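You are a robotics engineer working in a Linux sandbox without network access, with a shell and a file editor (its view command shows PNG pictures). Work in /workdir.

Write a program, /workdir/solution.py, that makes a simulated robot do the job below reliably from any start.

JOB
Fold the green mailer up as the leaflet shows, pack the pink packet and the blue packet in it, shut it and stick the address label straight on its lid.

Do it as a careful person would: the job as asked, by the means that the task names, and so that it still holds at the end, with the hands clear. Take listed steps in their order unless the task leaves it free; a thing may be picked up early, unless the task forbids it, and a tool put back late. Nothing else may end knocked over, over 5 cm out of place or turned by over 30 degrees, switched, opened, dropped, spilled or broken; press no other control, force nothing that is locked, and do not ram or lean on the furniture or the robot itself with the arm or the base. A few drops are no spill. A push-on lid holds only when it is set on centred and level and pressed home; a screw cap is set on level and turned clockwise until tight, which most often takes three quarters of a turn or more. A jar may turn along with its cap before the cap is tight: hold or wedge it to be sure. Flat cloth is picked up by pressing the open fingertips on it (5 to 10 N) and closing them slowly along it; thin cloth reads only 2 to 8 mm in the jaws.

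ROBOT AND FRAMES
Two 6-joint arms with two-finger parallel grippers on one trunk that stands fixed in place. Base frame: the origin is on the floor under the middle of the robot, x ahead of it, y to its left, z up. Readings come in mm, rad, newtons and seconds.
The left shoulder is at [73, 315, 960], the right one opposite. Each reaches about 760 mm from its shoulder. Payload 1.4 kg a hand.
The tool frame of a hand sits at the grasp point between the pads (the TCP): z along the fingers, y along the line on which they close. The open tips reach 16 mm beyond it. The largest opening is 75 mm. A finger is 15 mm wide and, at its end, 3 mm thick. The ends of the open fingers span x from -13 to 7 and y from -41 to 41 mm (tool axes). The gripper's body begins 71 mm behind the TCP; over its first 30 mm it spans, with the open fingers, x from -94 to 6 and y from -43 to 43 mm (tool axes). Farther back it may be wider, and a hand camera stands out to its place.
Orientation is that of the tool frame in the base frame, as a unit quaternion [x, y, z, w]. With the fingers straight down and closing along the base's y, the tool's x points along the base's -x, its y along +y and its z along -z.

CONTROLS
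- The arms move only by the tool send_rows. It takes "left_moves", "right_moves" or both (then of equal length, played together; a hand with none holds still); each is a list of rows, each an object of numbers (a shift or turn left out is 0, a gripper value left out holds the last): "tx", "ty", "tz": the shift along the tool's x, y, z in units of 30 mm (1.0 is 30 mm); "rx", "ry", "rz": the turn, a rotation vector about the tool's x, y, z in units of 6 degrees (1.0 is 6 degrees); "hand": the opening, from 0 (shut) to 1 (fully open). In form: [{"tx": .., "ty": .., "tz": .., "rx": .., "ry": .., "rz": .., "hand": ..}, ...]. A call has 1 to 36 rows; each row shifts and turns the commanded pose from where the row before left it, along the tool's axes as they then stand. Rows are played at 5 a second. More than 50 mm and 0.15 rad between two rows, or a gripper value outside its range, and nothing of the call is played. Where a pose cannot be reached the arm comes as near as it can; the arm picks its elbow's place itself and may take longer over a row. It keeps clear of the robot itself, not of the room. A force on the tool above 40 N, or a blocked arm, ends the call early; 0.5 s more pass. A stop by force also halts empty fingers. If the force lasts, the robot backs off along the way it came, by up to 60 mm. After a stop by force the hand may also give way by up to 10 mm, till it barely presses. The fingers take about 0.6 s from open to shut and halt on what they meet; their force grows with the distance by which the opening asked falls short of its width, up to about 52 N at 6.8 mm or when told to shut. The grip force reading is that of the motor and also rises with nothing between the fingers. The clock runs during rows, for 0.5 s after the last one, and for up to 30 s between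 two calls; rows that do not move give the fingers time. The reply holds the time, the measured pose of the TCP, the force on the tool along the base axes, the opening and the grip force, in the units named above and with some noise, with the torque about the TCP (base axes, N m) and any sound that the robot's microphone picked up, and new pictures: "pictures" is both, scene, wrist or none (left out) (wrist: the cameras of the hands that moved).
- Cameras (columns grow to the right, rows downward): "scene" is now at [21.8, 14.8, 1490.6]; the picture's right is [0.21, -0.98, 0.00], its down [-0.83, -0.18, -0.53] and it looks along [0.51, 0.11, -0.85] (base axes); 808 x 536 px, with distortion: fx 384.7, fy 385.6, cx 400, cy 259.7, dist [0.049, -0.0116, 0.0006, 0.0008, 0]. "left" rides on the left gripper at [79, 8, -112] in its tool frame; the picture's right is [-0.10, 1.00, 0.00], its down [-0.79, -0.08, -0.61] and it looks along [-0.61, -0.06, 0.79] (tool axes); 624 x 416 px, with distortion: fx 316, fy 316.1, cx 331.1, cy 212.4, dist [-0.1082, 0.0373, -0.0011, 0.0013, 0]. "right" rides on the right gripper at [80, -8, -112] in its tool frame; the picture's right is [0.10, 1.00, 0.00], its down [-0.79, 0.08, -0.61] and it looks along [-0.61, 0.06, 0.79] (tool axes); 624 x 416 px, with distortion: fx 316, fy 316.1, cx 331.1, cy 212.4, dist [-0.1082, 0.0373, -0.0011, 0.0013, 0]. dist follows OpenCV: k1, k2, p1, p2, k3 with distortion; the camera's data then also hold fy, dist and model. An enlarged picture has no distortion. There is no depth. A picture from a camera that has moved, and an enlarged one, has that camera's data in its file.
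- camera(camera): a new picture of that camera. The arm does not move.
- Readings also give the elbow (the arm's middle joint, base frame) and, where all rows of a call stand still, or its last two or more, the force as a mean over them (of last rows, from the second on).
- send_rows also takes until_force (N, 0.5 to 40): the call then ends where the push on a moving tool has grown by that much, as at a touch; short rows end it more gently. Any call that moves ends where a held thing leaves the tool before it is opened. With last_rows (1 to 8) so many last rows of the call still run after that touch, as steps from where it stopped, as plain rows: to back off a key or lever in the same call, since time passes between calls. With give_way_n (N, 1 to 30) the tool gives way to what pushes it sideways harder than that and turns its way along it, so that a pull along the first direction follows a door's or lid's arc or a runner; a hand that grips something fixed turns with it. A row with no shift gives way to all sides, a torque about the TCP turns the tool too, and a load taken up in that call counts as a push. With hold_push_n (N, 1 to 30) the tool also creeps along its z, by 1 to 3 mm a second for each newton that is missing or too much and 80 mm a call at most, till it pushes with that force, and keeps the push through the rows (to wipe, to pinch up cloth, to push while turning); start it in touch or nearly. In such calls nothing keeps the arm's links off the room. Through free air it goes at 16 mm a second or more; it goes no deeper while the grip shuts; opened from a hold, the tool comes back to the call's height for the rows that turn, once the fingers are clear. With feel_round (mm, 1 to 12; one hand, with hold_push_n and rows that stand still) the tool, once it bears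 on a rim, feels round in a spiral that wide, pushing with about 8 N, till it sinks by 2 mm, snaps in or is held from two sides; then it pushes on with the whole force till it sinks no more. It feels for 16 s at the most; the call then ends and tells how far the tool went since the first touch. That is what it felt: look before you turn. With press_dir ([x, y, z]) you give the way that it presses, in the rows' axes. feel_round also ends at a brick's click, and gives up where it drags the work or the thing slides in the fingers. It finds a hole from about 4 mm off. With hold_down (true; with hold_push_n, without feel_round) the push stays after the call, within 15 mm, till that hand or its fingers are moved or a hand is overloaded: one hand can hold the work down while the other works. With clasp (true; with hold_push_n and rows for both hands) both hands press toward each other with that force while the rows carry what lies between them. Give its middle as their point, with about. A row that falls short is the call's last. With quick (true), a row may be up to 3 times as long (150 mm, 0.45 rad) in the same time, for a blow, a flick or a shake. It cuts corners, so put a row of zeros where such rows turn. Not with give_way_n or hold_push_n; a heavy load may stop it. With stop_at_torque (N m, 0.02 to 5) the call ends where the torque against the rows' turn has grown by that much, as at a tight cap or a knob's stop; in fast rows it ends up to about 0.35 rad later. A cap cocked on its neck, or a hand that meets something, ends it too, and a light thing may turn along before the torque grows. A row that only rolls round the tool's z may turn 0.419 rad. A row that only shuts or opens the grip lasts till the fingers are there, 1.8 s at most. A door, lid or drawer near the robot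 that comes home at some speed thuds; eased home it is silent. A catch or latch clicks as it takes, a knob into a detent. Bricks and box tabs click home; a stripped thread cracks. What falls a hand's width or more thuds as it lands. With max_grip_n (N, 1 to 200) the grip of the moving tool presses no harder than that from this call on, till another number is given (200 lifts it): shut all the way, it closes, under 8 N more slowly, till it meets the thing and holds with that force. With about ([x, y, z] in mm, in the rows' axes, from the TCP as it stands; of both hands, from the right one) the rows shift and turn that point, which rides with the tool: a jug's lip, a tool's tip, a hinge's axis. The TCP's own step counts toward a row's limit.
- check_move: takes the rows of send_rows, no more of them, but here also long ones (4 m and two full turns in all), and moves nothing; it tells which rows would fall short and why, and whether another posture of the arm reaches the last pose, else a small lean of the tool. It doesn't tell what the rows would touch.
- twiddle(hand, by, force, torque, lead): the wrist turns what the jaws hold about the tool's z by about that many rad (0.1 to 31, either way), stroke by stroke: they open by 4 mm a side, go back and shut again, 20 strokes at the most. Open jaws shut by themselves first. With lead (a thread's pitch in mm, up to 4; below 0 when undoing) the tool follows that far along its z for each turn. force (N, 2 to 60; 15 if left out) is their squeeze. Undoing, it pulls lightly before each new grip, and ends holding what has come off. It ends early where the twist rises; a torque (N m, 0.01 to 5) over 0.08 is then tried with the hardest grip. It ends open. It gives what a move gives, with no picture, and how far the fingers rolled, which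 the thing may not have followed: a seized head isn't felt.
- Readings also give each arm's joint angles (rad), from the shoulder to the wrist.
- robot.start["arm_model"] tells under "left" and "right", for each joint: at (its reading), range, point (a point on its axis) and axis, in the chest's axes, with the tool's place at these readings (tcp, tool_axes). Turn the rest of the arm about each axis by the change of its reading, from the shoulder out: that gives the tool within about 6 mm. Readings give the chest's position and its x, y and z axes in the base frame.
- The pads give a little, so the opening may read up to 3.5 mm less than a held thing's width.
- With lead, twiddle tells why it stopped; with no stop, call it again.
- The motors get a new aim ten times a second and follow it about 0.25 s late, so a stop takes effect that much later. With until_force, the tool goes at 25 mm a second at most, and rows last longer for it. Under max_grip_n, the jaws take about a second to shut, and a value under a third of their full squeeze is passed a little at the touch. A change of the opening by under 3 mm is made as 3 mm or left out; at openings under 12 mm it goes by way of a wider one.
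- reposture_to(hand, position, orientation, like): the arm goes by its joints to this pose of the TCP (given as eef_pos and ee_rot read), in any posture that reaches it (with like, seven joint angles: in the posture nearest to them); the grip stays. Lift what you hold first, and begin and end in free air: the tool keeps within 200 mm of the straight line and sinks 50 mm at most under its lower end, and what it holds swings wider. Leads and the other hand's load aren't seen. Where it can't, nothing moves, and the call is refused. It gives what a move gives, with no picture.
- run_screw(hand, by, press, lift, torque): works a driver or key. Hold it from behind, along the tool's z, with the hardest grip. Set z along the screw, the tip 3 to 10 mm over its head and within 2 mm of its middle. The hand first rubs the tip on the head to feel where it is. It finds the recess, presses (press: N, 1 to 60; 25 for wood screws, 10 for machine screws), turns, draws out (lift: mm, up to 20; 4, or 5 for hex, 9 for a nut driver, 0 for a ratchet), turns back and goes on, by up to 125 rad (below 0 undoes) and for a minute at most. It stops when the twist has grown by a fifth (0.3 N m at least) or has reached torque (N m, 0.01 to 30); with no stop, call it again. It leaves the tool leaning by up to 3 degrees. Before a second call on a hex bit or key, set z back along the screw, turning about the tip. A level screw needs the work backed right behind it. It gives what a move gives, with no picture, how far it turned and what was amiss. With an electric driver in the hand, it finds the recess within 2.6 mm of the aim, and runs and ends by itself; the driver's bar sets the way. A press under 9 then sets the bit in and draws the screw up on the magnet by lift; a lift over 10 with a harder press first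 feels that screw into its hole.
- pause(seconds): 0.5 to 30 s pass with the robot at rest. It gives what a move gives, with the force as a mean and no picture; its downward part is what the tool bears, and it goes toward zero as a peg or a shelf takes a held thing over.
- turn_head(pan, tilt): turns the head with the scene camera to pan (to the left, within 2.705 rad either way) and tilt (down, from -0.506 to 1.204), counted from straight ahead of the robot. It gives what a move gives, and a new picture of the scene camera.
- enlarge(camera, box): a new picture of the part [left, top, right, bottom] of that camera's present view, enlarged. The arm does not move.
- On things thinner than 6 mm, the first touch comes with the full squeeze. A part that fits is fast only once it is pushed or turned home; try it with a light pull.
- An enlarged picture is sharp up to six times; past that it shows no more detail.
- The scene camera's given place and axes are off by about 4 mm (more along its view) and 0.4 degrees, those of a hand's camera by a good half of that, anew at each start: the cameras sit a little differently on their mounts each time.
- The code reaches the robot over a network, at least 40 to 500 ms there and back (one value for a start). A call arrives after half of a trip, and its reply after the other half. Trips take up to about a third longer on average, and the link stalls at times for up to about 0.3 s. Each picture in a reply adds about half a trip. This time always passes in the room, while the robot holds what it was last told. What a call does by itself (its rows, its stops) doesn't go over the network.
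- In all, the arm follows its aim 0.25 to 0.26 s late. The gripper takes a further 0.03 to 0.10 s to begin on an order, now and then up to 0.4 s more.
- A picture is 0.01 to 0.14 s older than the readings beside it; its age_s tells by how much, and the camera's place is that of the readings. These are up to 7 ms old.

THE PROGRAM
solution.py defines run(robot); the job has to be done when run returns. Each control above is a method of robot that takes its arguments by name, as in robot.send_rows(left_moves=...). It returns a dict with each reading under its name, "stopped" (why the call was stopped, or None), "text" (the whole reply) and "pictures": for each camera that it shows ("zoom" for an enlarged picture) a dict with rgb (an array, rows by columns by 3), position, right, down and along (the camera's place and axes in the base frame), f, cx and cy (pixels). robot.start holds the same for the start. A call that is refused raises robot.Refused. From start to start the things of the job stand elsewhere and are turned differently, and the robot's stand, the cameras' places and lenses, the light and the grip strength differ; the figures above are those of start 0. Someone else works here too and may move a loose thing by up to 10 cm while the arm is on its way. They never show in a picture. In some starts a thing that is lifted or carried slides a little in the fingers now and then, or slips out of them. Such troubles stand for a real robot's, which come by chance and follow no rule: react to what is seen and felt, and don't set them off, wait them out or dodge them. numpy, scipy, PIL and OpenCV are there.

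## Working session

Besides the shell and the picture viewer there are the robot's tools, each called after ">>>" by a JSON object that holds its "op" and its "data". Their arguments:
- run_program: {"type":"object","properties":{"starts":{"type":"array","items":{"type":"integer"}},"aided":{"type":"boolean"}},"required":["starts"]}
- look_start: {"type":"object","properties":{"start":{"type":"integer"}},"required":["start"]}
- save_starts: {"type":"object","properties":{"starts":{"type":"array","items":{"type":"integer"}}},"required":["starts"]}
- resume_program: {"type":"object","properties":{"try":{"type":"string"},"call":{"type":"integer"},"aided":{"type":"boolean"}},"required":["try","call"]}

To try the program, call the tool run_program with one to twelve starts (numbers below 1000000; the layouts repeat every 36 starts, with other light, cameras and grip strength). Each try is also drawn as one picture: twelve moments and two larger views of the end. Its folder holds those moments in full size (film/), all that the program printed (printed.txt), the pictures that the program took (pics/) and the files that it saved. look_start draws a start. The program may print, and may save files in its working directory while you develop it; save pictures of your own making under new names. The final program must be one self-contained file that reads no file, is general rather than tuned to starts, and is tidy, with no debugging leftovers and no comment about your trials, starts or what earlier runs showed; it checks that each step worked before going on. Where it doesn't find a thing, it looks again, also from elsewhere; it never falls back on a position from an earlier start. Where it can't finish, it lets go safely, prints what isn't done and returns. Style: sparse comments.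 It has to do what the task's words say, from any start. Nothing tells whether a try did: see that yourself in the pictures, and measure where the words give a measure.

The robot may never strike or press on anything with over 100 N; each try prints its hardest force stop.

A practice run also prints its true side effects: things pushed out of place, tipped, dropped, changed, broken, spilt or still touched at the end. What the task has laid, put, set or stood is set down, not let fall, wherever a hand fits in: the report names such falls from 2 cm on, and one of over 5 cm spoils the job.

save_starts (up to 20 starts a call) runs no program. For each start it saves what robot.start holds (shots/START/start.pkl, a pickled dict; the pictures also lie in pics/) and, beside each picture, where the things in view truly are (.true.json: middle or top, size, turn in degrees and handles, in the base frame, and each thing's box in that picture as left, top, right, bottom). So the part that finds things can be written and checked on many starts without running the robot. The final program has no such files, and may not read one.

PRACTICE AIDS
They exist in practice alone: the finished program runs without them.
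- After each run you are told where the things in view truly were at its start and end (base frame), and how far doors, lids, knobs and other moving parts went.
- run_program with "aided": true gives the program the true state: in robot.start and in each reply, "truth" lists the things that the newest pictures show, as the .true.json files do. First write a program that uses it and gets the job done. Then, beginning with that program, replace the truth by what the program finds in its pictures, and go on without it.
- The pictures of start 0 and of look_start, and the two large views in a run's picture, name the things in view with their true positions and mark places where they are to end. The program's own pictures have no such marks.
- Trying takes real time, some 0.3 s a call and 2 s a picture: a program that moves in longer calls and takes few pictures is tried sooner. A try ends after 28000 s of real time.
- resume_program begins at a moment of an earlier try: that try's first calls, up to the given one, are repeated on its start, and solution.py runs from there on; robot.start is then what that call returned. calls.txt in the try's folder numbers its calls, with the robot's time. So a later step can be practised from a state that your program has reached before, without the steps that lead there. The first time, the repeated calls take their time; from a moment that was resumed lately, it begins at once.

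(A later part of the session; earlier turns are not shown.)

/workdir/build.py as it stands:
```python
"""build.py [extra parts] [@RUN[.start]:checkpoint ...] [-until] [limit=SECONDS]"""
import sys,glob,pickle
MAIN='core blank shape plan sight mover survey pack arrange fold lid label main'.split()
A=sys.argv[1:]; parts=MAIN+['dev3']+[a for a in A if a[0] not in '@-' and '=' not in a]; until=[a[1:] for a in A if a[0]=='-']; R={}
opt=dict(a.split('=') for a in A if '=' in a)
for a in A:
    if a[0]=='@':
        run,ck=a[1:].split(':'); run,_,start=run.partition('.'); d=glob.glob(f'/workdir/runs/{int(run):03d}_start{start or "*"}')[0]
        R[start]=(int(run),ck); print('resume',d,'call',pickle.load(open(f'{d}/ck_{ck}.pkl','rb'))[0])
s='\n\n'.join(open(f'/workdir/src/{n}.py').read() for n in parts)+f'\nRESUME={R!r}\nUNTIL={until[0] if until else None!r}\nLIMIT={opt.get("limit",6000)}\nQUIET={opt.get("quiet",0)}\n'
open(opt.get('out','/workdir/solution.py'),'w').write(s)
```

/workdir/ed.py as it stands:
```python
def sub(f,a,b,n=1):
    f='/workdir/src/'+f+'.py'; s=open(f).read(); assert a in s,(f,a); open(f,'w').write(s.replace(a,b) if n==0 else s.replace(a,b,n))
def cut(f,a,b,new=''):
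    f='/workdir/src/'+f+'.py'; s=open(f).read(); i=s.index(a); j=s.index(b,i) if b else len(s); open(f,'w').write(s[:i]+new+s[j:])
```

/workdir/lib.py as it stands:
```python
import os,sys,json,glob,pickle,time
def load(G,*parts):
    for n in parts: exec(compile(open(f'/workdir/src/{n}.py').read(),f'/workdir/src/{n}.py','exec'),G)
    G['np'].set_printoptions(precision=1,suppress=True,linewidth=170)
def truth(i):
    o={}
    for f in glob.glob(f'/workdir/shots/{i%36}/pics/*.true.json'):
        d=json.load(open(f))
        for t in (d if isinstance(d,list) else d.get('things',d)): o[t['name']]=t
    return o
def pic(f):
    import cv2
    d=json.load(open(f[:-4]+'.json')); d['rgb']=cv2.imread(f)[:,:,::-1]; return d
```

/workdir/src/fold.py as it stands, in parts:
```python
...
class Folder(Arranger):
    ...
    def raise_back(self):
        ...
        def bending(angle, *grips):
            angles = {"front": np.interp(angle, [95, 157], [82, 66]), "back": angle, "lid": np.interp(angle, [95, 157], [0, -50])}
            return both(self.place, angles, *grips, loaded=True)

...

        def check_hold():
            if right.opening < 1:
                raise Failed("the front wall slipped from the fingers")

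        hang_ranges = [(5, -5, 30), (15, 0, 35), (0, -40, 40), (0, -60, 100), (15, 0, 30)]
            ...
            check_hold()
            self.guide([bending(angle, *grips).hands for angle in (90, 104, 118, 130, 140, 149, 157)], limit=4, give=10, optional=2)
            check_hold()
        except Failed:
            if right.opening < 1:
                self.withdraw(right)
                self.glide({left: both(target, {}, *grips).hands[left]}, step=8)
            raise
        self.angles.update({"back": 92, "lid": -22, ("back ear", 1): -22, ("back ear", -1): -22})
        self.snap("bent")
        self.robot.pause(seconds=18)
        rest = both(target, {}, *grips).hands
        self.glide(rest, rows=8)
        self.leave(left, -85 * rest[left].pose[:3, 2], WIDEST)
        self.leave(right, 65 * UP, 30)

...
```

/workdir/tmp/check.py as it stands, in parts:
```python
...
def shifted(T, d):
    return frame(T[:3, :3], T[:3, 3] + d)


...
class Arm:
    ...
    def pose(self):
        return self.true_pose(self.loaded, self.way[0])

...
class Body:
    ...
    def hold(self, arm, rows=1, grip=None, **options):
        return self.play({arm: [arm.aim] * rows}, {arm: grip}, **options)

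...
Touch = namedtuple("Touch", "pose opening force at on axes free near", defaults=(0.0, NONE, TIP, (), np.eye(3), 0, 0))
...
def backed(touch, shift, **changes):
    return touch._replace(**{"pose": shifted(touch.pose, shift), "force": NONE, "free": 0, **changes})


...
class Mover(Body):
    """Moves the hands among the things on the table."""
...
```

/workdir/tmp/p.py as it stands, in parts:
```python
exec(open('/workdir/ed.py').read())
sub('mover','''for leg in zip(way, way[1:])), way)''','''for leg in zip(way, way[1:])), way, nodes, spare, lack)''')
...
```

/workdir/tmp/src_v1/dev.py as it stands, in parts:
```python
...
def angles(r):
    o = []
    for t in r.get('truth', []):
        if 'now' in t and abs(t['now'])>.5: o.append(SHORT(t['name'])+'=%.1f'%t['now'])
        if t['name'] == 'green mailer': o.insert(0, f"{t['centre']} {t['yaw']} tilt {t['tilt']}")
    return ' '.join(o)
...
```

```bash
cd /workdir && python3 - <<'E'
exec(open('/workdir/ed.py').read())
sub('fold','''            check_hold()
            self.guide([bending(angle, *grips).hands for angle in (90, 104, 118, 130, 140, 149, 157)], limit=4, give=10, optional=2)
            check_hold()
''','''            check_hold()
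            self.angles.update({"back": 92, "lid": -22, ("back ear", 1): -22, ("back ear", -1): -22})
            self.guide([bending(angle, *grips).hands for angle in (90, 104, 118, 130, 140, 149, 157)], limit=4, give=10, optional=2)
''')
sub('fold','''            raise
        self.angles.update({"back": 92, "lid": -22, ("back ear", 1): -22, ("back ear", -1): -22})
''','''            raise
''')
E
cat > src/x4.py <<'E'
_guide=Mover.guide; _glide=Mover.glide; DID=set()
def _mode():
    S=int(os.getcwd().split('start')[1]) if 'start' in os.getcwd() else 0
    return S//1000 if S>=1000 and not DID else 0
def _lose(self,d):
    DID.add(1); log('INJECT loss'); r=self.right; T=r.goal; self.hold(r,3,0.2)
    _glide(self,{r:Touch(shifted(T,-d*T[:3,2]),15)}); self.hold(r,1,0)
def guide(self,steps,**k):
    m=_mode() if sys._getframe(1).f_code.co_name=='raise_back' else 0; lift=len(steps[0])==1
    if m==4 and not lift:
        _guide(self,steps[:2],**k); _lose(self,50)
        return _guide(self,[{**s,self.right:backed(s[self.right],-45*s[self.right].pose[:3,2])._replace(axes=s[self.right].axes,free=1)} for s in steps[2:]],**k)
    if m==2 and lift:
        _guide(self,steps[:4],**k); _lose(self,50); return _guide(self,steps[4:],**k)
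    _guide(self,steps,**k)
    if m==1 and lift: DID.add(1); log('INJECT slid'); t=steps[-1][self.right]; t.pose[:3,3]+=20*t.axes[1]
def glide(self,*steps,**k):
    _glide(self,*steps,**k)
    if len(steps)==10 and sys._getframe(1).f_code.co_name=='raise_back' and _mode()==3: _lose(self,50)
Mover.guide=guide; Mover.glide=glide
E
grep -n "def backed" -A5 src/*.py; grep -n "^Touch" -A3 src/*.py; grep -n "blocked\|out of reach\|fall short" runs/105_start435/calls.txt | head; head -5 runs/105_start435/calls.txt; ls runs/105_start435
```

```text
src/plan.py:26:def backed(touch, shift, **changes):
src/plan.py-27-    return touch._replace(**{"pose": shifted(touch.pose, shift), "force": NONE, "free": 0, **changes})
src/plan.py-28-
src/plan.py-29-
src/plan.py-30-def carried(touch, move):
src/plan.py-31-    return touch._replace(pose=move @ touch.pose, force=move[:3, :3] @ touch.force, axes=touch.axes @ move[:3, :3].T)
src/plan.py:3:Touch = namedtuple("Touch", "pose opening force at on axes free near", defaults=(0.0, NONE, TIP, (), np.eye(3), 0, 0))
src/plan.py-4-Stage = namedtuple("Stage", "hands place angles")
src/plan.py-5-RANDOM = np.random.default_rng(0)
src/plan.py-6-
1 1.3 s turn_head
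2 5.4 s send_rows
3 6.2 s reposture_to
4 9.6 s send_rows
5 10.3 s reposture_to
calls.txt
film
film.png
pics
printed.txt
solution.py
```

```bash
cd /workdir && cat tmp/pk.py; ls runs/105_start435/pics | wc -l; sed -n 1,110p src/plan.py; sed -n 1,60p src/lid.py
```

```text
import re,glob,numpy as np,sys
def rel(b,p):
    a=np.radians(b[3]); d=np.array(p[:2])-b[:2]; return d@[np.cos(a),np.sin(a)],d@[-np.sin(a),np.cos(a)],(p[3]-b[3])%180-90
N=r'\[(-?\d+), (-?\d+), (-?\d+)\] (-?\d+)'
for f in sorted(sum((glob.glob(f'runs/{r}_start*/log.txt') for r in sys.argv[1:]),[])):
    L=open(f).read().split('\n'); out=f[5:-8].ljust(14)
    if not any(l.startswith('DONE') for l in L): continue
    box=[int(x) for x in re.search('done '+N,'\n'.join(L)).groups()]
    for c in('pink','blue'):
        i=max(k for k,l in enumerate(L) if re.match(r'  find s\d+ '+c,l)); j=min(k for k,l in enumerate(L) if k>i and l.startswith('  look'))
        m,n=re.search('true '+N,L[i]),re.search('true '+N,L[j]); e=re.search(c+' packet '+N,L[-2])
        out+=f' | {c} '+('%5.0f%4.0f%4.0f'%rel([int(x) for x in n.groups()],[int(x) for x in m.groups()]) if m and n else ' '*13)+' ->'+('%5.0f%4.0f%4.0f'%rel(box,[int(x) for x in e.groups()]) if e else ' '*13)
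    print(out)
266
# A hand's part in a step: it exerts force at its point `at` and may touch the panels `on` or the card within `near` of it.
# It is kept on course along the first `free` of its axes and follows the card along the others.
Touch = namedtuple("Touch", "pose opening force at on axes free near", defaults=(0.0, NONE, TIP, (), np.eye(3), 0, 0))
Stage = namedtuple("Stage", "hands place angles")
RANDOM = np.random.default_rng(0)


def turn(axis, degrees):
    return rot_exp(math.radians(degrees) * unit(axis))


def tipped(point, axis, degrees):
    return nudge(np.r_[NONE, math.radians(degrees) * unit(axis)], np.array(point, float))


def leaning(right, back, spin, side=1):
    """Fingers down in the mailer's axes, the wrist leaning right and back, the camera spun from the front to the right."""
    down = np.array([[0.0, -1, 0], [-1, 0, 0], [0, 0, -1]])
    return rot_y(math.radians(side * right)) @ rot_x(-math.radians(back)) @ rot_z(math.radians(side * spin)) @ down


def posed(R, point, at=TIP):
    return frame(R, np.asarray(point, float) - R @ at)


def backed(touch, shift, **changes):
    return touch._replace(**{"pose": shifted(touch.pose, shift), "force": NONE, "free": 0, **changes})


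def carried(touch, move):
    return touch._replace(pose=move @ touch.pose, force=move[:3, :3] @ touch.force, axes=touch.axes @ move[:3, :3].T)


def limbs(arm, q):
    """The hand's pose and points along the arm."""
    T, joints = arm.links(q + arm.offset)
    _, elbow, wrist, knuckle = apply(arm.base, joints)
    return arm.base @ T, np.array([knuckle, wrist, 0.75 * wrist + 0.25 * elbow, (wrist + elbow) / 2, elbow])


def apart(one, two):
    spare = [np.linalg.norm(one[2][:, None] - two[2], axis=2).min() - 145]
    for (shape, T, _), (other, U, limb) in ((one, two), (two, one)):
        spare += [shape.distances(apply(inverse(T) @ U, other.points)).min() - 15, shape.distances(apply(inverse(T), limb)).min() - 70]
    return min(spare)


def margins(stage, room):
    """Spare distances (mm) from joint limits, the table, the room, the card and the other hand."""
    angles = tuple(stage.angles.items())
    card = apply(stage.place, card_points(angles))
    out = {"card room": room.distances(card[::2])[len(TRUNK.solids):].min() + 8, "card table": card[:, 2].min() - TABLE + 20}
    real, sent = [], []
    for arm, touch in stage.hands.items():
        q, shape, back = arm.solve(touch.pose), hand_shape(4 * round(touch.opening / 4)), inverse(touch.pose)
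        reached, limb = limbs(arm, q)
        points = apply(touch.pose, shape.points)
        pressed = q + arm.lean(q, touch.force, touch.at) if touch.force.any() else q
        slack = 100 * min(arm.slack(q), arm.slack(pressed))
        stretch = min(arm.stretch(q), arm.stretch(pressed) + 3) - (gap(reached, touch.pose)[0] if arm.stretch(q) < 0.7 else 0)
        command, joints = arm.links(pressed)
        near = shape.distances(apply(back, card))
        if touch.on or touch.near:
            others = apply(back @ stage.place, card_points(angles, touch.on))
            near[:2] = shape.distances(others[((others - touch.at) ** 2).sum(1) > touch.near ** 2])[:2]
        out[arm.name + " joints"] = min(2 * slack, slack * math.sin(q[4]), 100 * math.sin(q[4]) - 17, stretch - 6)
        out[arm.name + " trunk"] = min(TRUNK.distances(apply(command, shape.points)).min() - 17, TRUNK.distances(joints[2:]).min() - 62)
        out[arm.name + " table"] = points[shape.points[:, 2] < -45, 2].min() - TABLE - 8
        motor = limb[1] + 28 * np.array([math.sin(q[0]), arm.side * math.cos(q[0]), 0])
        out[arm.name + " room"] = min(room.distances(points).min(), room.distances(np.r_[limb, [motor]]).min() - 55)
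        out[arm.name + " fingers"] = 2 * near[:2].min()
        out[arm.name + " card"] = min(near[2:].min(), np.linalg.norm(card[::6, None] - limb, axis=2).min() - 45)
        real.append((shape, touch.pose, limb))
        sent.append(real[-1] if pressed is q else (shape, *limbs(arm, pressed)))
    if len(real) == 2:
        out["hands"] = apart(*real)
        out["commands"] = apart(*sent) + 5 if any(t.force.any() for t in stage.hands.values()) else out["hands"] + 5
    return out


def choose(make, room, ranges, others=(), wanted=15.0, tries=4):
    """The settings, each given as (liked, low, high), that leave the most room in the stages that make(*settings) gives."""
    liked, low, high = np.array(ranges, float).T
    span = high - low

    def spare(x):
        return np.array([m for stage in make(*(low + (x - 1) * span)) for m in margins(stage, room).values()])

    def misfit(x):
        lack = np.maximum(wanted - spare(x), 0)
        return np.r_[lack * np.sqrt(1 + np.minimum(lack, 2 * wanted) / 4), 12 * (x - 1 - (liked - low) / span)]

    starts = [1 + (np.array(guess) - low) / span for guess in (liked, *others)]
    best = None
    for i in range(len(starts) + tries - 1):
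        x = starts[i] if i < len(starts) else min(1 + RANDOM.random((15, len(span))), key=lambda x: (misfit(x) ** 2).sum())
        fit = least_squares(misfit, np.clip(x, 1.001, 1.999), bounds=(1, 2), diff_step=0.004, max_nfev=20, ftol=0.02, xtol=0.003)
        if best is None or fit.cost < best.cost:
            best, least = fit, spare(fit.x).min()
        if least > wanted / 2:
            break
    return low + (best.x - 1) * span, least
SWING = 52


class Closer(Folder):
    """Packs and shuts the box."""

    def __init__(self, robot):
        super().__init__(robot)
        self.packed, self.wings_in = {}, set()

    def pack(self, colour):
        def course(lean, v, u):
            slot = self.place @ frame(turn([0, -side, 0], lean) @ turn(UP, 90), [side * u, v, CARD + 8 + 25 * sin(lean)])
            over = shifted(slot, 76 * slot[:3, 2])
            beside = self.place @ frame(turn(UP, 90), [math.copysign(205, apply(inverse(self.place), start[:3, 3])[0]), 0, 35])
            return [beside, shifted(blend(beside, over, 0.35), 40 * UP)] * (not inside) + [over, blend(over, slot, 0.7), slot]

        self.rest()
        self.look()
        start = self.find(colour)
        inside = self.in_box(start)
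        side, u = (-1, 57 - max(self.packed.values())) if self.packed else (1, 35)
        if not (self.packed and self.in_box(start, 68)):
            self.carry(colour, course, [(8, 0, 16), (7, 3, 9), (u, u - 1, u + 1)], self.plan if inside else self.prepare)
            self.look()
        if not self.in_box(self.loose[colour]):
            raise Failed(f"the {colour} packet is not in the mailer")
        self.packed[colour] = np.clip(apply(inverse(self.place), self.loose[colour][:3, 3])[0], 27, 38)
        del self.loose[colour]
        self.furnish()

    def present(self, what, side, make, ranges):
        """Plan a step along with the place of the box, and bring the box there with the hand that is to hold it."""
        def holder(*grip):
            return {self.hand(side): self.front_grip(self.place, {}, *grip, side)._replace(force=-6 * UP)}

        def stages(*settings):
            first, self.place = self.stage(holder(*settings[3:5])), self.spot(*settings[:3])
            later, self.place = make(holder(*settings[3:5]), *settings[5:]), first.place
            return [first, *later, self.stage({}, place=between(first.place, later[0].place, 0.5))]

        ranges = [*SPOT[:2], (15 * side, -45, 45), (10, -20, 40), (30, 0, 45), *ranges]
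        settings = self.plan(what, stages, ranges, [(0, y, *(liked for liked, _, _ in ranges[2:])) for y in (-170 * side, 100 * side)])
        self.slide(self.spot(*settings[:3]), side, *settings[3:5])
        self.glide(holder(*settings[3:5]), rows=3)
        self.glance()
        return settings[5:]

    def crease(self, flap, side):
        """Take a flap of the lid by its faces and twist it about its crease."""
        arm = self.hand(side)

        def twisted(angle, u, v, slant, ahead):
            angles = {**self.angles, flap: angle}
            pose = panel_pose(flap, angles) @ gripping(side * u, v, 90 + side * (90 + slant), -side)
            return Touch(self.place @ tipped(pose[:3, 3], crease_line(flap, angles)[1], max(0, ahead - angle)) @ pose, on=(flap,))

        def stages(holder, *grip):
            states = [(start, 60, 45), (start, 60, 0), (102, 0, 0), (56, 24, 0), (56, 24, 45)]
            touches = [twisted(angle, *grip) for angle, _, _ in states]
```

```bash
cd /workdir && rm -f tmp/STOP && python3 final.py tmp/final.py && python3 build.py x4 "-pack the blue" limit=4500 quiet=1 && python3 -c "import ast;ast.parse(open('solution.py').read())" && timeout 400 python3 dry.py 2 2>&1 | tail -12; python3 build.py x4 "-pack the blue" limit=4500 quiet=1; tail -5 solution.py
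```

```text
unused ['_', 'run']
idle slack 207 ['self']
idle resync 261 ['self']
idle rows 271 ['self']
idle parted 287 ['self']
idle sweep 328 ['self']
2367 lines 121848 chars; over 120: 121 over 140: 0 max 140
  home [ 0. -0.  0.] [ 1. -0. -0.]
== take the label [426, -9, 740] -79 1070 s cpu 67
  plan stick the label on [-1, 1, 15, 37, 35, 1, 73] {}
  NEAR right {'fixed': (-17, 4)} 4 take_label:45 approach:152 glide:113
  NEAR right {'fixed': (-18, 2)} 20 take_label:49 glide:113
  peel [0. 1. 0.] [ 1. -0. -0.]
== stick the label on [426, -9, 740] -79 1089 s cpu 68
  plan lay the label [37, 37, 4, 74] {}
== rub the label down [426, -9, 740] -79 1123 s cpu 69
  plan rub the label down [35, 0, 90] {}
  label [0. 0. 0.] -0.0
DONE 1153 s cpu 69

RESUME={}
UNTIL='pack the blue'
LIMIT=4500
QUIET=1
```

>>> {"op": "run_program", "data": {"starts": [435,436,1010,1003,1013,2001,2023,3026,3005,3015,4005,4020], "aided": true}}

```text
start 435: the program ran to its end; ended at 1045 s after 560 calls; force stops 0; side effects: none; picture: runs/107_start435/film.png
truly, at the start (base frame, mm): green mailer middle [419.0, -120.0, 742.0], turned -89.0 degrees; pink packet middle [240.0, 92.0, 749.0], turned 17.0 degrees; green mailer inside top [423.0, -120.0, 743.0], turned -89.0 degrees; blue packet middle [358.0, 181.0, 749.0], turned -41.0 degrees; address label middle [419.0, -448.0, 815.0], turned -70.0 degrees; green mailer left front ear middle [328.0, -10.0, 742.0], turned to -0.0 degrees (shut 90.0, open 0.0); green mailer left inner wall middle [416.0, 69.0, 742.0], turned to -0.0 degrees (shut 90.0, open 0.0); green mailer right front ear middle [331.0, -232.0, 742.0], turned to -0.0 degrees (shut 90.0, open 0.0); green mailer left wall top middle [417.0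, 35.0, 742.0], turned to -0.0 degrees (shut 90.0, open 0.0); green mailer left outer wall middle [417.0, 0.0, 742.0], turned to -0.0 degrees (shut 90.0, open 0.0); green mailer front wall middle [328.0, -121.0, 742.0], turned to -0.0 degrees (shut 90.0, open 0.0); green mailer right outer wall middle [420.0, -240.0, 742.0], turned to -0.0 degrees (shut 90.0, open 0.0); green mailer right wall top middle [420.0, -275.0, 742.0], turned to -0.0 degrees (shut 90.0, open 0.0); green mailer right inner wall middle [421.0, -309.0, 742.0], turned to -0.0 degrees (shut 90.0, open 0.0); label feeder middle [454.0, -435.0, 777.0], turned -70.0 degrees; green mailer left back ear middle [507.0, -8.0, 742.0], turned to -0.0 degrees (shut 90.0, open 0.0)
truly, at the end (base frame, mm): green mailer middle [380.0, -22.0, 741.0], turned -68.0 degrees; pink packet middle [395.0, -54.0, 752.0], turned 22.0 degrees; green mailer inside top [383.0, -21.0, 743.0], turned -68.0 degrees; blue packet middle [353.0, 306.0, 749.0], turned 3.0 degrees; address label middle [419.0, -448.0, 815.0], turned -70.0 degrees; label feeder middle [454.0, -435.0, 777.0], turned -70.0 degrees; green mailer left lid wing middle [428.0, 105.0, 852.0], turned to -1.4 degrees (shut 90.0, open 0.0); teal swab middle [448.0, -577.0, 755.0], turned 3.0 degrees; teal swab middle [449.0, -602.0, 755.0], turned 3.0 degrees; oil stained swab middle [450.0, -627.0, 755.0], turned 3.0 degrees; green mailer left wall top middle [348.0, 57.0, 804.0], turned to 91.2 degrees (shut 90.0, open 0.0); teal swab middle [452.0, -652.0, 755.0], turned 3.0 degrees; mailer leaflet middle [621.0, 285.0, 873.0], turned -92.0 degrees; swab rest middle [452.0, -652.0, 747.0], turned -87.0 degrees; green mailer right wall top middle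 [411.0, -101.0, 804.0], turned to 91.1 degrees (shut 90.0, open 0.0); green mailer right front ear middle [381.0, -114.0, 772.0], turned to 89.5 degrees (shut 90.0, open 0.0)
truly, parts that move: green mailer left front ear turns from 90 (shut) to 0 (open) degrees: -0 at the start, -70.5 to 142.3 on the way, 89.5 at the end; green mailer left inner wall turns from 90 (shut) to 0 (open) degrees: -0 at the start, -0 to 110.9 on the way, 88.2 at the end; green mailer right front ear turns from 90 (shut) to 0 (open) degrees: -0 at the start, -70.5 to 145.9 on the way, 89.5 at the end; green mailer left wall top turns from 90 (shut) to 0 (open) degrees: -0 at the start, -0 to 98.3 on the way, 91.2 at the end; green mailer left outer wall turns from 90 (shut) to 0 (open) degrees: -0 at the start, -0 to 90.4 on the way, 89.6 at the end; green mailer front wall turns from 90 (shut) to 0 (open) degrees: -0 at the start, -0 to 158.6 on the way, 90 at the end; green mailer right outer wall turns from 90 (shut) to 0 (open) degrees: -0 at the start, -0 to 90.4 on the way, 89.6 at the end; green mailer right wall top turns from 90 (shut) to 0 (open) degrees: -0 at the start, -0 to 93.5 on the way, 91.1 at the end

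start 436: the program ran to its end; ended at 1167 s after 571 calls; force stops 0; side effects: none; picture: runs/107_start436/film.png
truly, at the start (base frame, mm): green mailer middle [508.0, -123.0, 742.0], turned 8.0 degrees; pink packet middle [577.0, 228.0, 749.0], turned -63.0 degrees; green mailer inside top [507.0, -119.0, 743.0], turned 8.0 degrees; blue packet middle [428.0, 245.0, 749.0], turned -33.0 degrees; address label middle [441.0, -462.0, 815.0], turned -72.0 degrees; green mailer left lid wing middle [383.0, 41.0, 742.0], turned to -0.0 degrees (shut 90.0, open 0.0); green mailer left inner wall middle [320.0, -149.0, 742.0], turned to -0.0 degrees (shut 90.0, open 0.0); green mailer left back ear middle [385.0, -50.0, 742.0], turned to -0.0 degrees (shut 90.0, open 0.0); green mailer left wall top middle [354.0, -144.0, 742.0], turned to -0.0 degrees (shut 90.0, open 0.0); green mailer left outer wall middle [389.0, -140.0, 742.0], turned to -0.0 degrees (shut 90.0, open 0.0); green mailer left front ear middle [410.0, -227.0, 742.0], turned to -0.0 degrees (shut 90.0, open 0.0); green mailer lid middle [483.0, 55.0, 742.0], turned to -0.0 degrees (shut 90.0, open 0.0); green mailer tuck flap middle [471.0, 139.0, 741.0], turned to 0.0 degrees (shut 90.0, open 0.0); green mailer back wall middle [495.0, -33.0, 742.0], turned to -0.0 degrees (shut 90.0, open 0.0); green mailer front wall middle [520.0, -212.0, 742.0], turned to -0.0 degrees (shut 90.0, open 0.0); green mailer right lid wing middle [582.0, 69.0, 742.0], turned to -0.0 degrees (shut 90.0, open 0.0)
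truly, at the end (base frame, mm): green mailer middle [412.0, 23.0, 741.0], turned -84.0 degrees; pink packet middle [423.0, -12.0, 752.0], turned 6.0 degrees; green mailer inside top [416.0, 23.0, 743.0], turned -84.0 degrees; blue packet middle [625.0, 356.0, 749.0], turned 2.0 degrees; address label middle [441.0, -462.0, 815.0], turned -72.0 degrees; label feeder middle [477.0, -450.0, 777.0], turned -72.0 degrees; green mailer left lid wing middle [495.0, 132.0, 852.0], turned to -0.1 degrees (shut 90.0, open 0.0); green mailer left wall top middle [404.0, 108.0, 804.0], turned to 90.6 degrees (shut 90.0, open 0.0); green mailer left outer wall middle [403.0, 111.0, 773.0], turned to 89.6 degrees (shut 90.0, open 0.0); green mailer left inner wall middle [404.0, 104.0, 773.0], turned to 88.8 degrees (shut 90.0, open 0.0); teal swab middle [442.0, -638.0, 755.0], turned -6.0 degrees; teal swab middle [439.0, -662.0, 755.0], turned -6.0 degrees; green mailer tuck flap middle [554.0, 38.0, 921.0], turned to 0.0 degrees (shut 90.0, open 0.0); green mailer lid middle [505.0, 33.0, 851.0], turned to -34.4 degrees (shut 90.0, open 0.0); oil stained swab middle [436.0, -687.0, 755.0], turned -6.0 degrees; green mailer front wall middle [354.0, 17.0, 773.0], turned to 90.5 degrees (shut 90.0, open 0.0)
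truly, parts that move: green mailer left lid wing turns from 90 (shut) to 0 (open) degrees: -0 at the start, -1.1 to 0.3 on the way, -0.1 at the end; green mailer left inner wall turns from 90 (shut) to 0 (open) degrees: -0 at the start, -0 to 111.8 on the way, 88.8 at the end; green mailer left back ear turns from 90 (shut) to 0 (open) degrees: -0 at the start, -77.2 to 143 on the way, 89.5 at the end; green mailer left wall top turns from 90 (shut) to 0 (open) degrees: -0 at the start, -0 to 96.4 on the way, 90.6 at the end; green mailer left outer wall turns from 90 (shut) to 0 (open) degrees: -0 at the start, -0 to 90.4 on the way, 89.6 at the end; green mailer left front ear turns from 90 (shut) to 0 (open) degrees: -0 at the start, -71.3 to 142.6 on the way, 89.5 at the end; green mailer lid turns from 90 (shut) to 0 (open) degrees: -0 at the start, -51 to 0.4 on the way, -34.4 at the end; green mailer tuck flap turns from 90 (shut) to 0 (open) degrees: 0 at the start, 0 to 0 on the way, 0 at the end

start 1010: the program ran to its end; ended at 1148 s after 588 calls; force stops 0; side effects: none; picture: runs/107_start1010/film.png
truly, at the start (base frame, mm): green mailer middle [411.0, -113.0, 741.0], turned -120.0 degrees; pink packet middle [587.0, 105.0, 749.0], turned 84.0 degrees; green mailer inside top [415.0, -115.0, 743.0], turned -120.0 degrees; blue packet middle [511.0, 258.0, 749.0], turned 47.0 degrees; address label middle [604.0, -450.0, 815.0], turned -104.0 degrees; green mailer right outer wall middle [351.0, -217.0, 741.0], turned to -0.0 degrees (shut 90.0, open 0.0); green mailer left front ear middle [391.0, 28.0, 741.0], turned to -0.0 degrees (shut 90.0, open 0.0); green mailer right wall top middle [333.0, -247.0, 741.0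], turned to 0.0 degrees (shut 90.0, open 0.0); green mailer right inner wall middle [316.0, -276.0, 741.0], turned to 0.0 degrees (shut 90.0, open 0.0); green mailer right front ear middle [278.0, -164.0, 741.0], turned to -0.0 degrees (shut 90.0, open 0.0); green mailer front wall middle [334.0, -67.0, 741.0], turned to 0.0 degrees (shut 90.0, open 0.0); green mailer right back ear middle [432.0, -254.0, 741.0], turned to 0.0 degrees (shut 90.0, open 0.0); green mailer back wall middle [490.0, -159.0, 741.0], turned to -0.0 degrees (shut 90.0, open 0.0); green mailer left outer wall middle [472.0, -9.0, 741.0], turned to -0.0 degrees (shut 90.0, open 0.0); green mailer left wall top middle [490.0, 21.0, 741.0], turned to 0.0 degrees (shut 90.0, open 0.0); green mailer right lid wing middle [516.0, -291.0, 741.0], turned to 0.0 degrees (shut 90.0, open 0.0)
truly, at the end (base frame, mm): green mailer middle [426.0, -13.0, 741.0], turned -80.0 degrees; pink packet middle [436.0, -42.0, 752.0], turned -171.0 degrees; green mailer inside top [430.0, -12.0, 743.0], turned -80.0 degrees; blue packet middle [510.0, 258.0, 749.0], turned 47.0 degrees; address label middle [604.0, -450.0, 815.0], turned -104.0 degrees; green mailer left lid wing middle [500.0, 102.0, 853.0], turned to 0.2 degrees (shut 90.0, open 0.0); green mailer left wall top middle [412.0, 71.0, 804.0], turned to 90.5 degrees (shut 90.0, open 0.0); green mailer left front ear middle [380.0, 66.0, 772.0], turned to 89.5 degrees (shut 90.0, open 0.0); green mailer left outer wall middle [412.0, 75.0, 773.0], turned to 89.6 degrees (shut 90.0, open 0.0); green mailer left inner wall middle [413.0, 68.0, 773.0], turned to 88.8 degrees (shut 90.0, open 0.0); green mailer tuck flap middle [561.0, 10.0, 925.0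], turned to -0.0 degrees (shut 90.0, open 0.0); green mailer right wall top middle [441.0, -97.0, 804.0], turned to 91.9 degrees (shut 90.0, open 0.0); green mailer lid middle [516.0, 3.0, 853.0], turned to -31.9 degrees (shut 90.0, open 0.0); teal swab middle [496.0, -660.0, 755.0], turned -4.0 degrees; green mailer front wall middle [368.0, -23.0, 773.0], turned to 89.4 degrees (shut 90.0, open 0.0)
truly, parts that move: green mailer right outer wall turns from 90 (shut) to 0 (open) degrees: -0 at the start, -0 to 90.4 on the way, 89.6 at the end; green mailer left front ear turns from 90 (shut) to 0 (open) degrees: -0 at the start, -69.7 to 140.7 on the way, 89.5 at the end; green mailer right wall top turns from 90 (shut) to 0 (open) degrees: 0 at the start, 0 to 98.1 on the way, 91.9 at the end; green mailer right inner wall turns from 90 (shut) to 0 (open) degrees: 0 at the start, 0 to 105.4 on the way, 87.5 at the end; green mailer right front ear turns from 90 (shut) to 0 (open) degrees: -0 at the start, -69.7 to 146.4 on the way, 89.5 at the end; green mailer front wall turns from 90 (shut) to 0 (open) degrees: 0 at the start, 0 to 158.4 on the way, 89.4 at the end; green mailer right back ear turns from 90 (shut) to 0 (open) degrees: 0 at the start, -43.8 to 138.1 on the way, 89.5 at the end; green mailer back wall turns from 90 (shut) to 0 (open) degrees: -0 at the start, -0 to 161.9 on the way, 89.2 at the end

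start 1003: the program ran to its end; ended at 1212 s after 581 calls; force stops 0; side effects: none; picture: runs/107_start1003/film.png
truly, at the start (base frame, mm): green mailer middle [408.0, 77.0, 741.0], turned -127.0 degrees; pink packet middle [470.0, 357.0, 749.0], turned 62.0 degrees; green mailer inside top [411.0, 75.0, 743.0], turned -127.0 degrees; blue packet middle [572.0, 190.0, 752.0], turned -88.0 degrees; address label middle [466.0, -357.0, 815.0], turned -72.0 degrees; green mailer right inner wall middle [295.0, -74.0, 741.0], turned to 0.0 degrees (shut 90.0, open 0.0); green mailer right wall top middle [315.0, -47.0, 741.0], turned to 0.0 degrees (shut 90.0, open 0.0); green mailer right outer wall middle [336.0, -19.0, 741.0], turned to 0.0 degrees (shut 90.0, open 0.0); green mailer right back ear middle [413.0, -65.0, 741.0], turned to 0.0 degrees (shut 90.0, open 0.0); green mailer right front ear middle [270.0, 42.0, 742.0], turned to -0.0 degrees (shut 90.0, open 0.0); green mailer right lid wing middle [492.0, -111.0, 741.0], turned to 0.0 degrees (shut 90.0, open 0.0); green mailer back wall middle [481.0, 23.0, 741.0], turned to 0.0 degrees (shut 90.0, open 0.0); green mailer front wall middle [336.0, 131.0, 742.0], turned to -0.0 degrees (shut 90.0, open 0.0); green mailer lid middle [552.0, -30.0, 741.0], turned to -0.0 degrees (shut 90.0, open 0.0); label feeder middle [501.0, -345.0, 777.0], turned -72.0 degrees; green mailer tuck flap middle [620.0, -81.0, 741.0], turned to -0.0 degrees (shut 90.0, open 0.0)
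truly, at the end (base frame, mm): green mailer middle [396.0, -56.0, 741.0], turned -106.0 degrees; pink packet middle [389.0, -87.0, 752.0], turned -16.0 degrees; green mailer inside top [399.0, -57.0, 743.0], turned -106.0 degrees; blue packet middle [604.0, 368.0, 749.0], turned -6.0 degrees; address label middle [466.0, -357.0, 815.0], turned -72.0 degrees; green mailer right lid wing middle [454.0, -177.0, 855.0], turned to 0.3 degrees (shut 90.0, open 0.0); label feeder middle [501.0, -345.0, 777.0], turned -72.0 degrees; teal swab middle [468.0, -504.0, 755.0], turned -6.0 degrees; teal swab middle [465.0, -529.0, 755.0], turned -6.0 degrees; oil stained swab middle [462.0, -554.0, 755.0], turned -6.0 degrees; teal swab middle [460.0, -579.0, 755.0], turned -6.0 degrees; green mailer right wall top middle [372.0, -138.0, 804.0], turned to 91.2 degrees (shut 90.0, open 0.0); swab rest middle [460.0, -579.0, 747.0], turned -96.0 degrees; teal swab middle [457.0, -604.0, 755.0], turned -6.0 degrees; teal swab middle [454.0, -629.0, 755.0], turned -6.0 degrees; green mailer right outer wall middle [371.0, -141.0, 773.0], turned to 89.6 degrees (shut 90.0, open 0.0)
truly, parts that move: green mailer right inner wall turns from 90 (shut) to 0 (open) degrees: 0 at the start, 0 to 110.6 on the way, 88.2 at the end; green mailer right wall top turns from 90 (shut) to 0 (open) degrees: 0 at the start, -0.2 to 93.4 on the way, 91.2 at the end; green mailer right outer wall turns from 90 (shut) to 0 (open) degrees: 0 at the start, 0 to 90.4 on the way, 89.6 at the end; green mailer right back ear turns from 90 (shut) to 0 (open) degrees: 0 at the start, -51.4 to 136.8 on the way, 89.5 at the end; green mailer right front ear turns from 90 (shut) to 0 (open) degrees: -0 at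 the start, -69.1 to 141.3 on the way, 89.5 at the end; green mailer right lid wing turns from 90 (shut) to 0 (open) degrees: 0 at the start, 0 to 0.3 on the way, 0.3 at the end; green mailer back wall turns from 90 (shut) to 0 (open) degrees: 0 at the start, 0 to 161.8 on the way, 89.2 at the end; green mailer front wall turns from 90 (shut) to 0 (open) degrees: -0 at the start, -0 to 158.2 on the way, 89.4 at the end

start 1013: the program ran to its end; ended at 1476 s after 612 calls; force stops 0; side effects: none; picture: runs/107_start1013/film.png
truly, at the start (base frame, mm): green mailer middle [364.0, -8.0, 742.0], turned -2.0 degrees; pink packet middle [286.0, 386.0, 749.0], turned 111.0 degrees; green mailer inside top [364.0, -4.0, 743.0], turned -2.0 degrees; blue packet middle [451.0, 397.0, 749.0], turned -107.0 degrees; address label middle [395.0, -253.0, 815.0], turned -109.0 degrees; green mailer tuck flap middle [372.0, 256.0, 742.0], turned to 0.0 degrees (shut 90.0, open 0.0); teal swab middle [451.0, -461.0, 755.0], turned 2.0 degrees; green mailer left lid wing middle [269.0, 175.0, 742.0], turned to -0.0 degrees (shut 90.0, open 0.0); green mailer lid middle [369.0, 171.0, 742.0], turned to 0.0 degrees (shut 90.0, open 0.0); teal swab middle [452.0, -486.0, 755.0], turned 2.0 degrees; label feeder middle [430.0, -265.0, 777.0], turned -109.0 degrees; oil stained swab middle [453.0, -511.0, 755.0], turned 2.0 degrees; teal swab middle [454.0, -536.0, 755.0], turned 2.0 degrees; swab rest middle [454.0, -536.0, 747.0], turned -88.0 degrees; green mailer back wall middle [366.0, 82.0, 742.0], turned to -0.1 degrees (shut 90.0, open 0.0); teal swab middle [456.0, -561.0, 755.0], turned 2.0 degrees
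truly, at the end (base frame, mm): green mailer middle [392.0, -11.0, 741.0], turned -109.0 degrees; pink packet middle [383.0, -45.0, 752.0], turned -19.0 degrees; green mailer inside top [395.0, -12.0, 743.0], turned -109.0 degrees; blue packet middle [451.0, 397.0, 749.0], turned -107.0 degrees; address label middle [395.0, -253.0, 815.0], turned -109.0 degrees; teal swab middle [451.0, -461.0, 755.0], turned 2.0 degrees; label feeder middle [430.0, -265.0, 777.0], turned -109.0 degrees; teal swab middle [452.0, -486.0, 755.0], turned 2.0 degrees; oil stained swab middle [453.0, -511.0, 755.0], turned 2.0 degrees; teal swab middle [454.0, -536.0, 755.0], turned 2.0 degrees; swab rest middle [454.0, -536.0, 747.0], turned -88.0 degrees; teal swab middle [456.0, -561.0, 755.0], turned 2.0 degrees; green mailer right lid wing middle [445.0, -136.0, 854.0], turned to 0.3 degrees (shut 90.0, open 0.0); teal swab middle [457.0, -586.0, 755.0], turned 2.0 degrees; teal swab middle [458.0, -611.0, 755.0], turned 2.0 degrees; mailer leaflet middle [623.0, 402.0, 873.0], turned -91.0 degrees
truly, parts that move: green mailer tuck flap turns from 90 (shut) to 0 (open) degrees: 0 at the start, 0 to 0.1 on the way, 0 at the end; green mailer left lid wing turns from 90 (shut) to 0 (open) degrees: -0 at the start, -1.1 to 0.2 on the way, -0.8 at the end; green mailer lid turns from 90 (shut) to 0 (open) degrees: 0 at the start, -53.8 to 0.4 on the way, -31.7 at the end; green mailer back wall turns from 90 (shut) to 0 (open) degrees: -0.1 at the start, -0.1 to 161.5 on the way, 89.2 at the end; green mailer front wall turns from 90 (shut) to 0 (open) degrees: -0 at the start, -0 to 157.3 on the way, 89.7 at the end; green mailer left back ear turns from 90 (shut) to 0 (open) degrees: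 -0 at the start, -75.5 to 144 on the way, 89.5 at the end; green mailer left outer wall turns from 90 (shut) to 0 (open) degrees: -0 at the start, -0 to 90.4 on the way, 89.6 at the end; green mailer left wall top turns from 90 (shut) to 0 (open) degrees: -0 at the start, -0.3 to 98.5 on the way, 91.7 at the end

start 2001: the program ran to its end; ended at 1256 s after 636 calls; force stops 0; side effects: none; picture: runs/107_start2001/film.png
truly, at the start (base frame, mm): green mailer middle [555.0, -184.0, 742.0], turned 38.0 degrees; pink packet middle [433.0, 166.0, 749.0], turned -124.0 degrees; green mailer inside top [552.0, -181.0, 743.0], turned 38.0 degrees; blue packet middle [454.0, 323.0, 749.0], turned 146.0 degrees; address label middle [636.0, -413.0, 815.0], turned -119.0 degrees; green mailer tuck flap middle [393.0, 25.0, 741.0], turned to 0.0 degrees (shut 90.0, open 0.0); green mailer lid middle [445.0, -43.0, 742.0], turned to -0.0 degrees (shut 90.0, open 0.0); green mailer left lid wing middle [365.0, -104.0, 742.0], turned to -0.0 degrees (shut 90.0, open 0.0); green mailer right lid wing middle [524.0, 19.0, 742.0], turned to -0.0 degrees (shut 90.0, open 0.0); green mailer left back ear middle [412.0, -182.0, 742.0], turned to -0.0 degrees (shut 90.0, open 0.0); green mailer left inner wall middle [405.0, -300.0, 742.0], turned to -0.0 degrees (shut 90.0, open 0.0); green mailer left wall top middle [433.0, -279.0, 742.0], turned to -0.0 degrees (shut 90.0, open 0.0); green mailer left outer wall middle [460.0, -258.0, 742.0], turned to -0.0 degrees (shut 90.0, open 0.0); green mailer back wall middle [499.0, -113.0, 742.0], turned to -0.0 degrees (shut 90.0, open 0.0); green mailer right back ear middle [588.0, -46.0, 742.0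], turned to -0.0 degrees (shut 90.0, open 0.0); green mailer left front ear middle [522.0, -323.0, 742.0], turned to -0.0 degrees (shut 90.0, open 0.0)
truly, at the end (base frame, mm): green mailer middle [390.0, -65.0, 741.0], turned -106.0 degrees; pink packet middle [386.0, -95.0, 752.0], turned 164.0 degrees; green mailer inside top [394.0, -66.0, 743.0], turned -106.0 degrees; blue packet middle [454.0, 323.0, 749.0], turned 146.0 degrees; address label middle [636.0, -413.0, 815.0], turned -119.0 degrees; green mailer right lid wing middle [452.0, -187.0, 852.0], turned to 0.4 degrees (shut 90.0, open 0.0); green mailer right wall top middle [367.0, -147.0, 804.0], turned to 91.0 degrees (shut 90.0, open 0.0); green mailer right outer wall middle [366.0, -150.0, 773.0], turned to 89.6 degrees (shut 90.0, open 0.0); green mailer right inner wall middle [368.0, -143.0, 773.0], turned to 88.4 degrees (shut 90.0, open 0.0); green mailer tuck flap middle [527.0, -103.0, 921.0], turned to 0.0 degrees (shut 90.0, open 0.0); teal swab middle [529.0, -596.0, 755.0], turned 3.0 degrees; green mailer lid middle [479.0, -90.0, 851.0], turned to -34.5 degrees (shut 90.0, open 0.0); teal swab middle [530.0, -621.0, 755.0], turned 3.0 degrees; green mailer left wall top middle [413.0, 17.0, 804.0], turned to 91.4 degrees (shut 90.0, open 0.0); oil stained swab middle [532.0, -646.0, 755.0], turned 3.0 degrees
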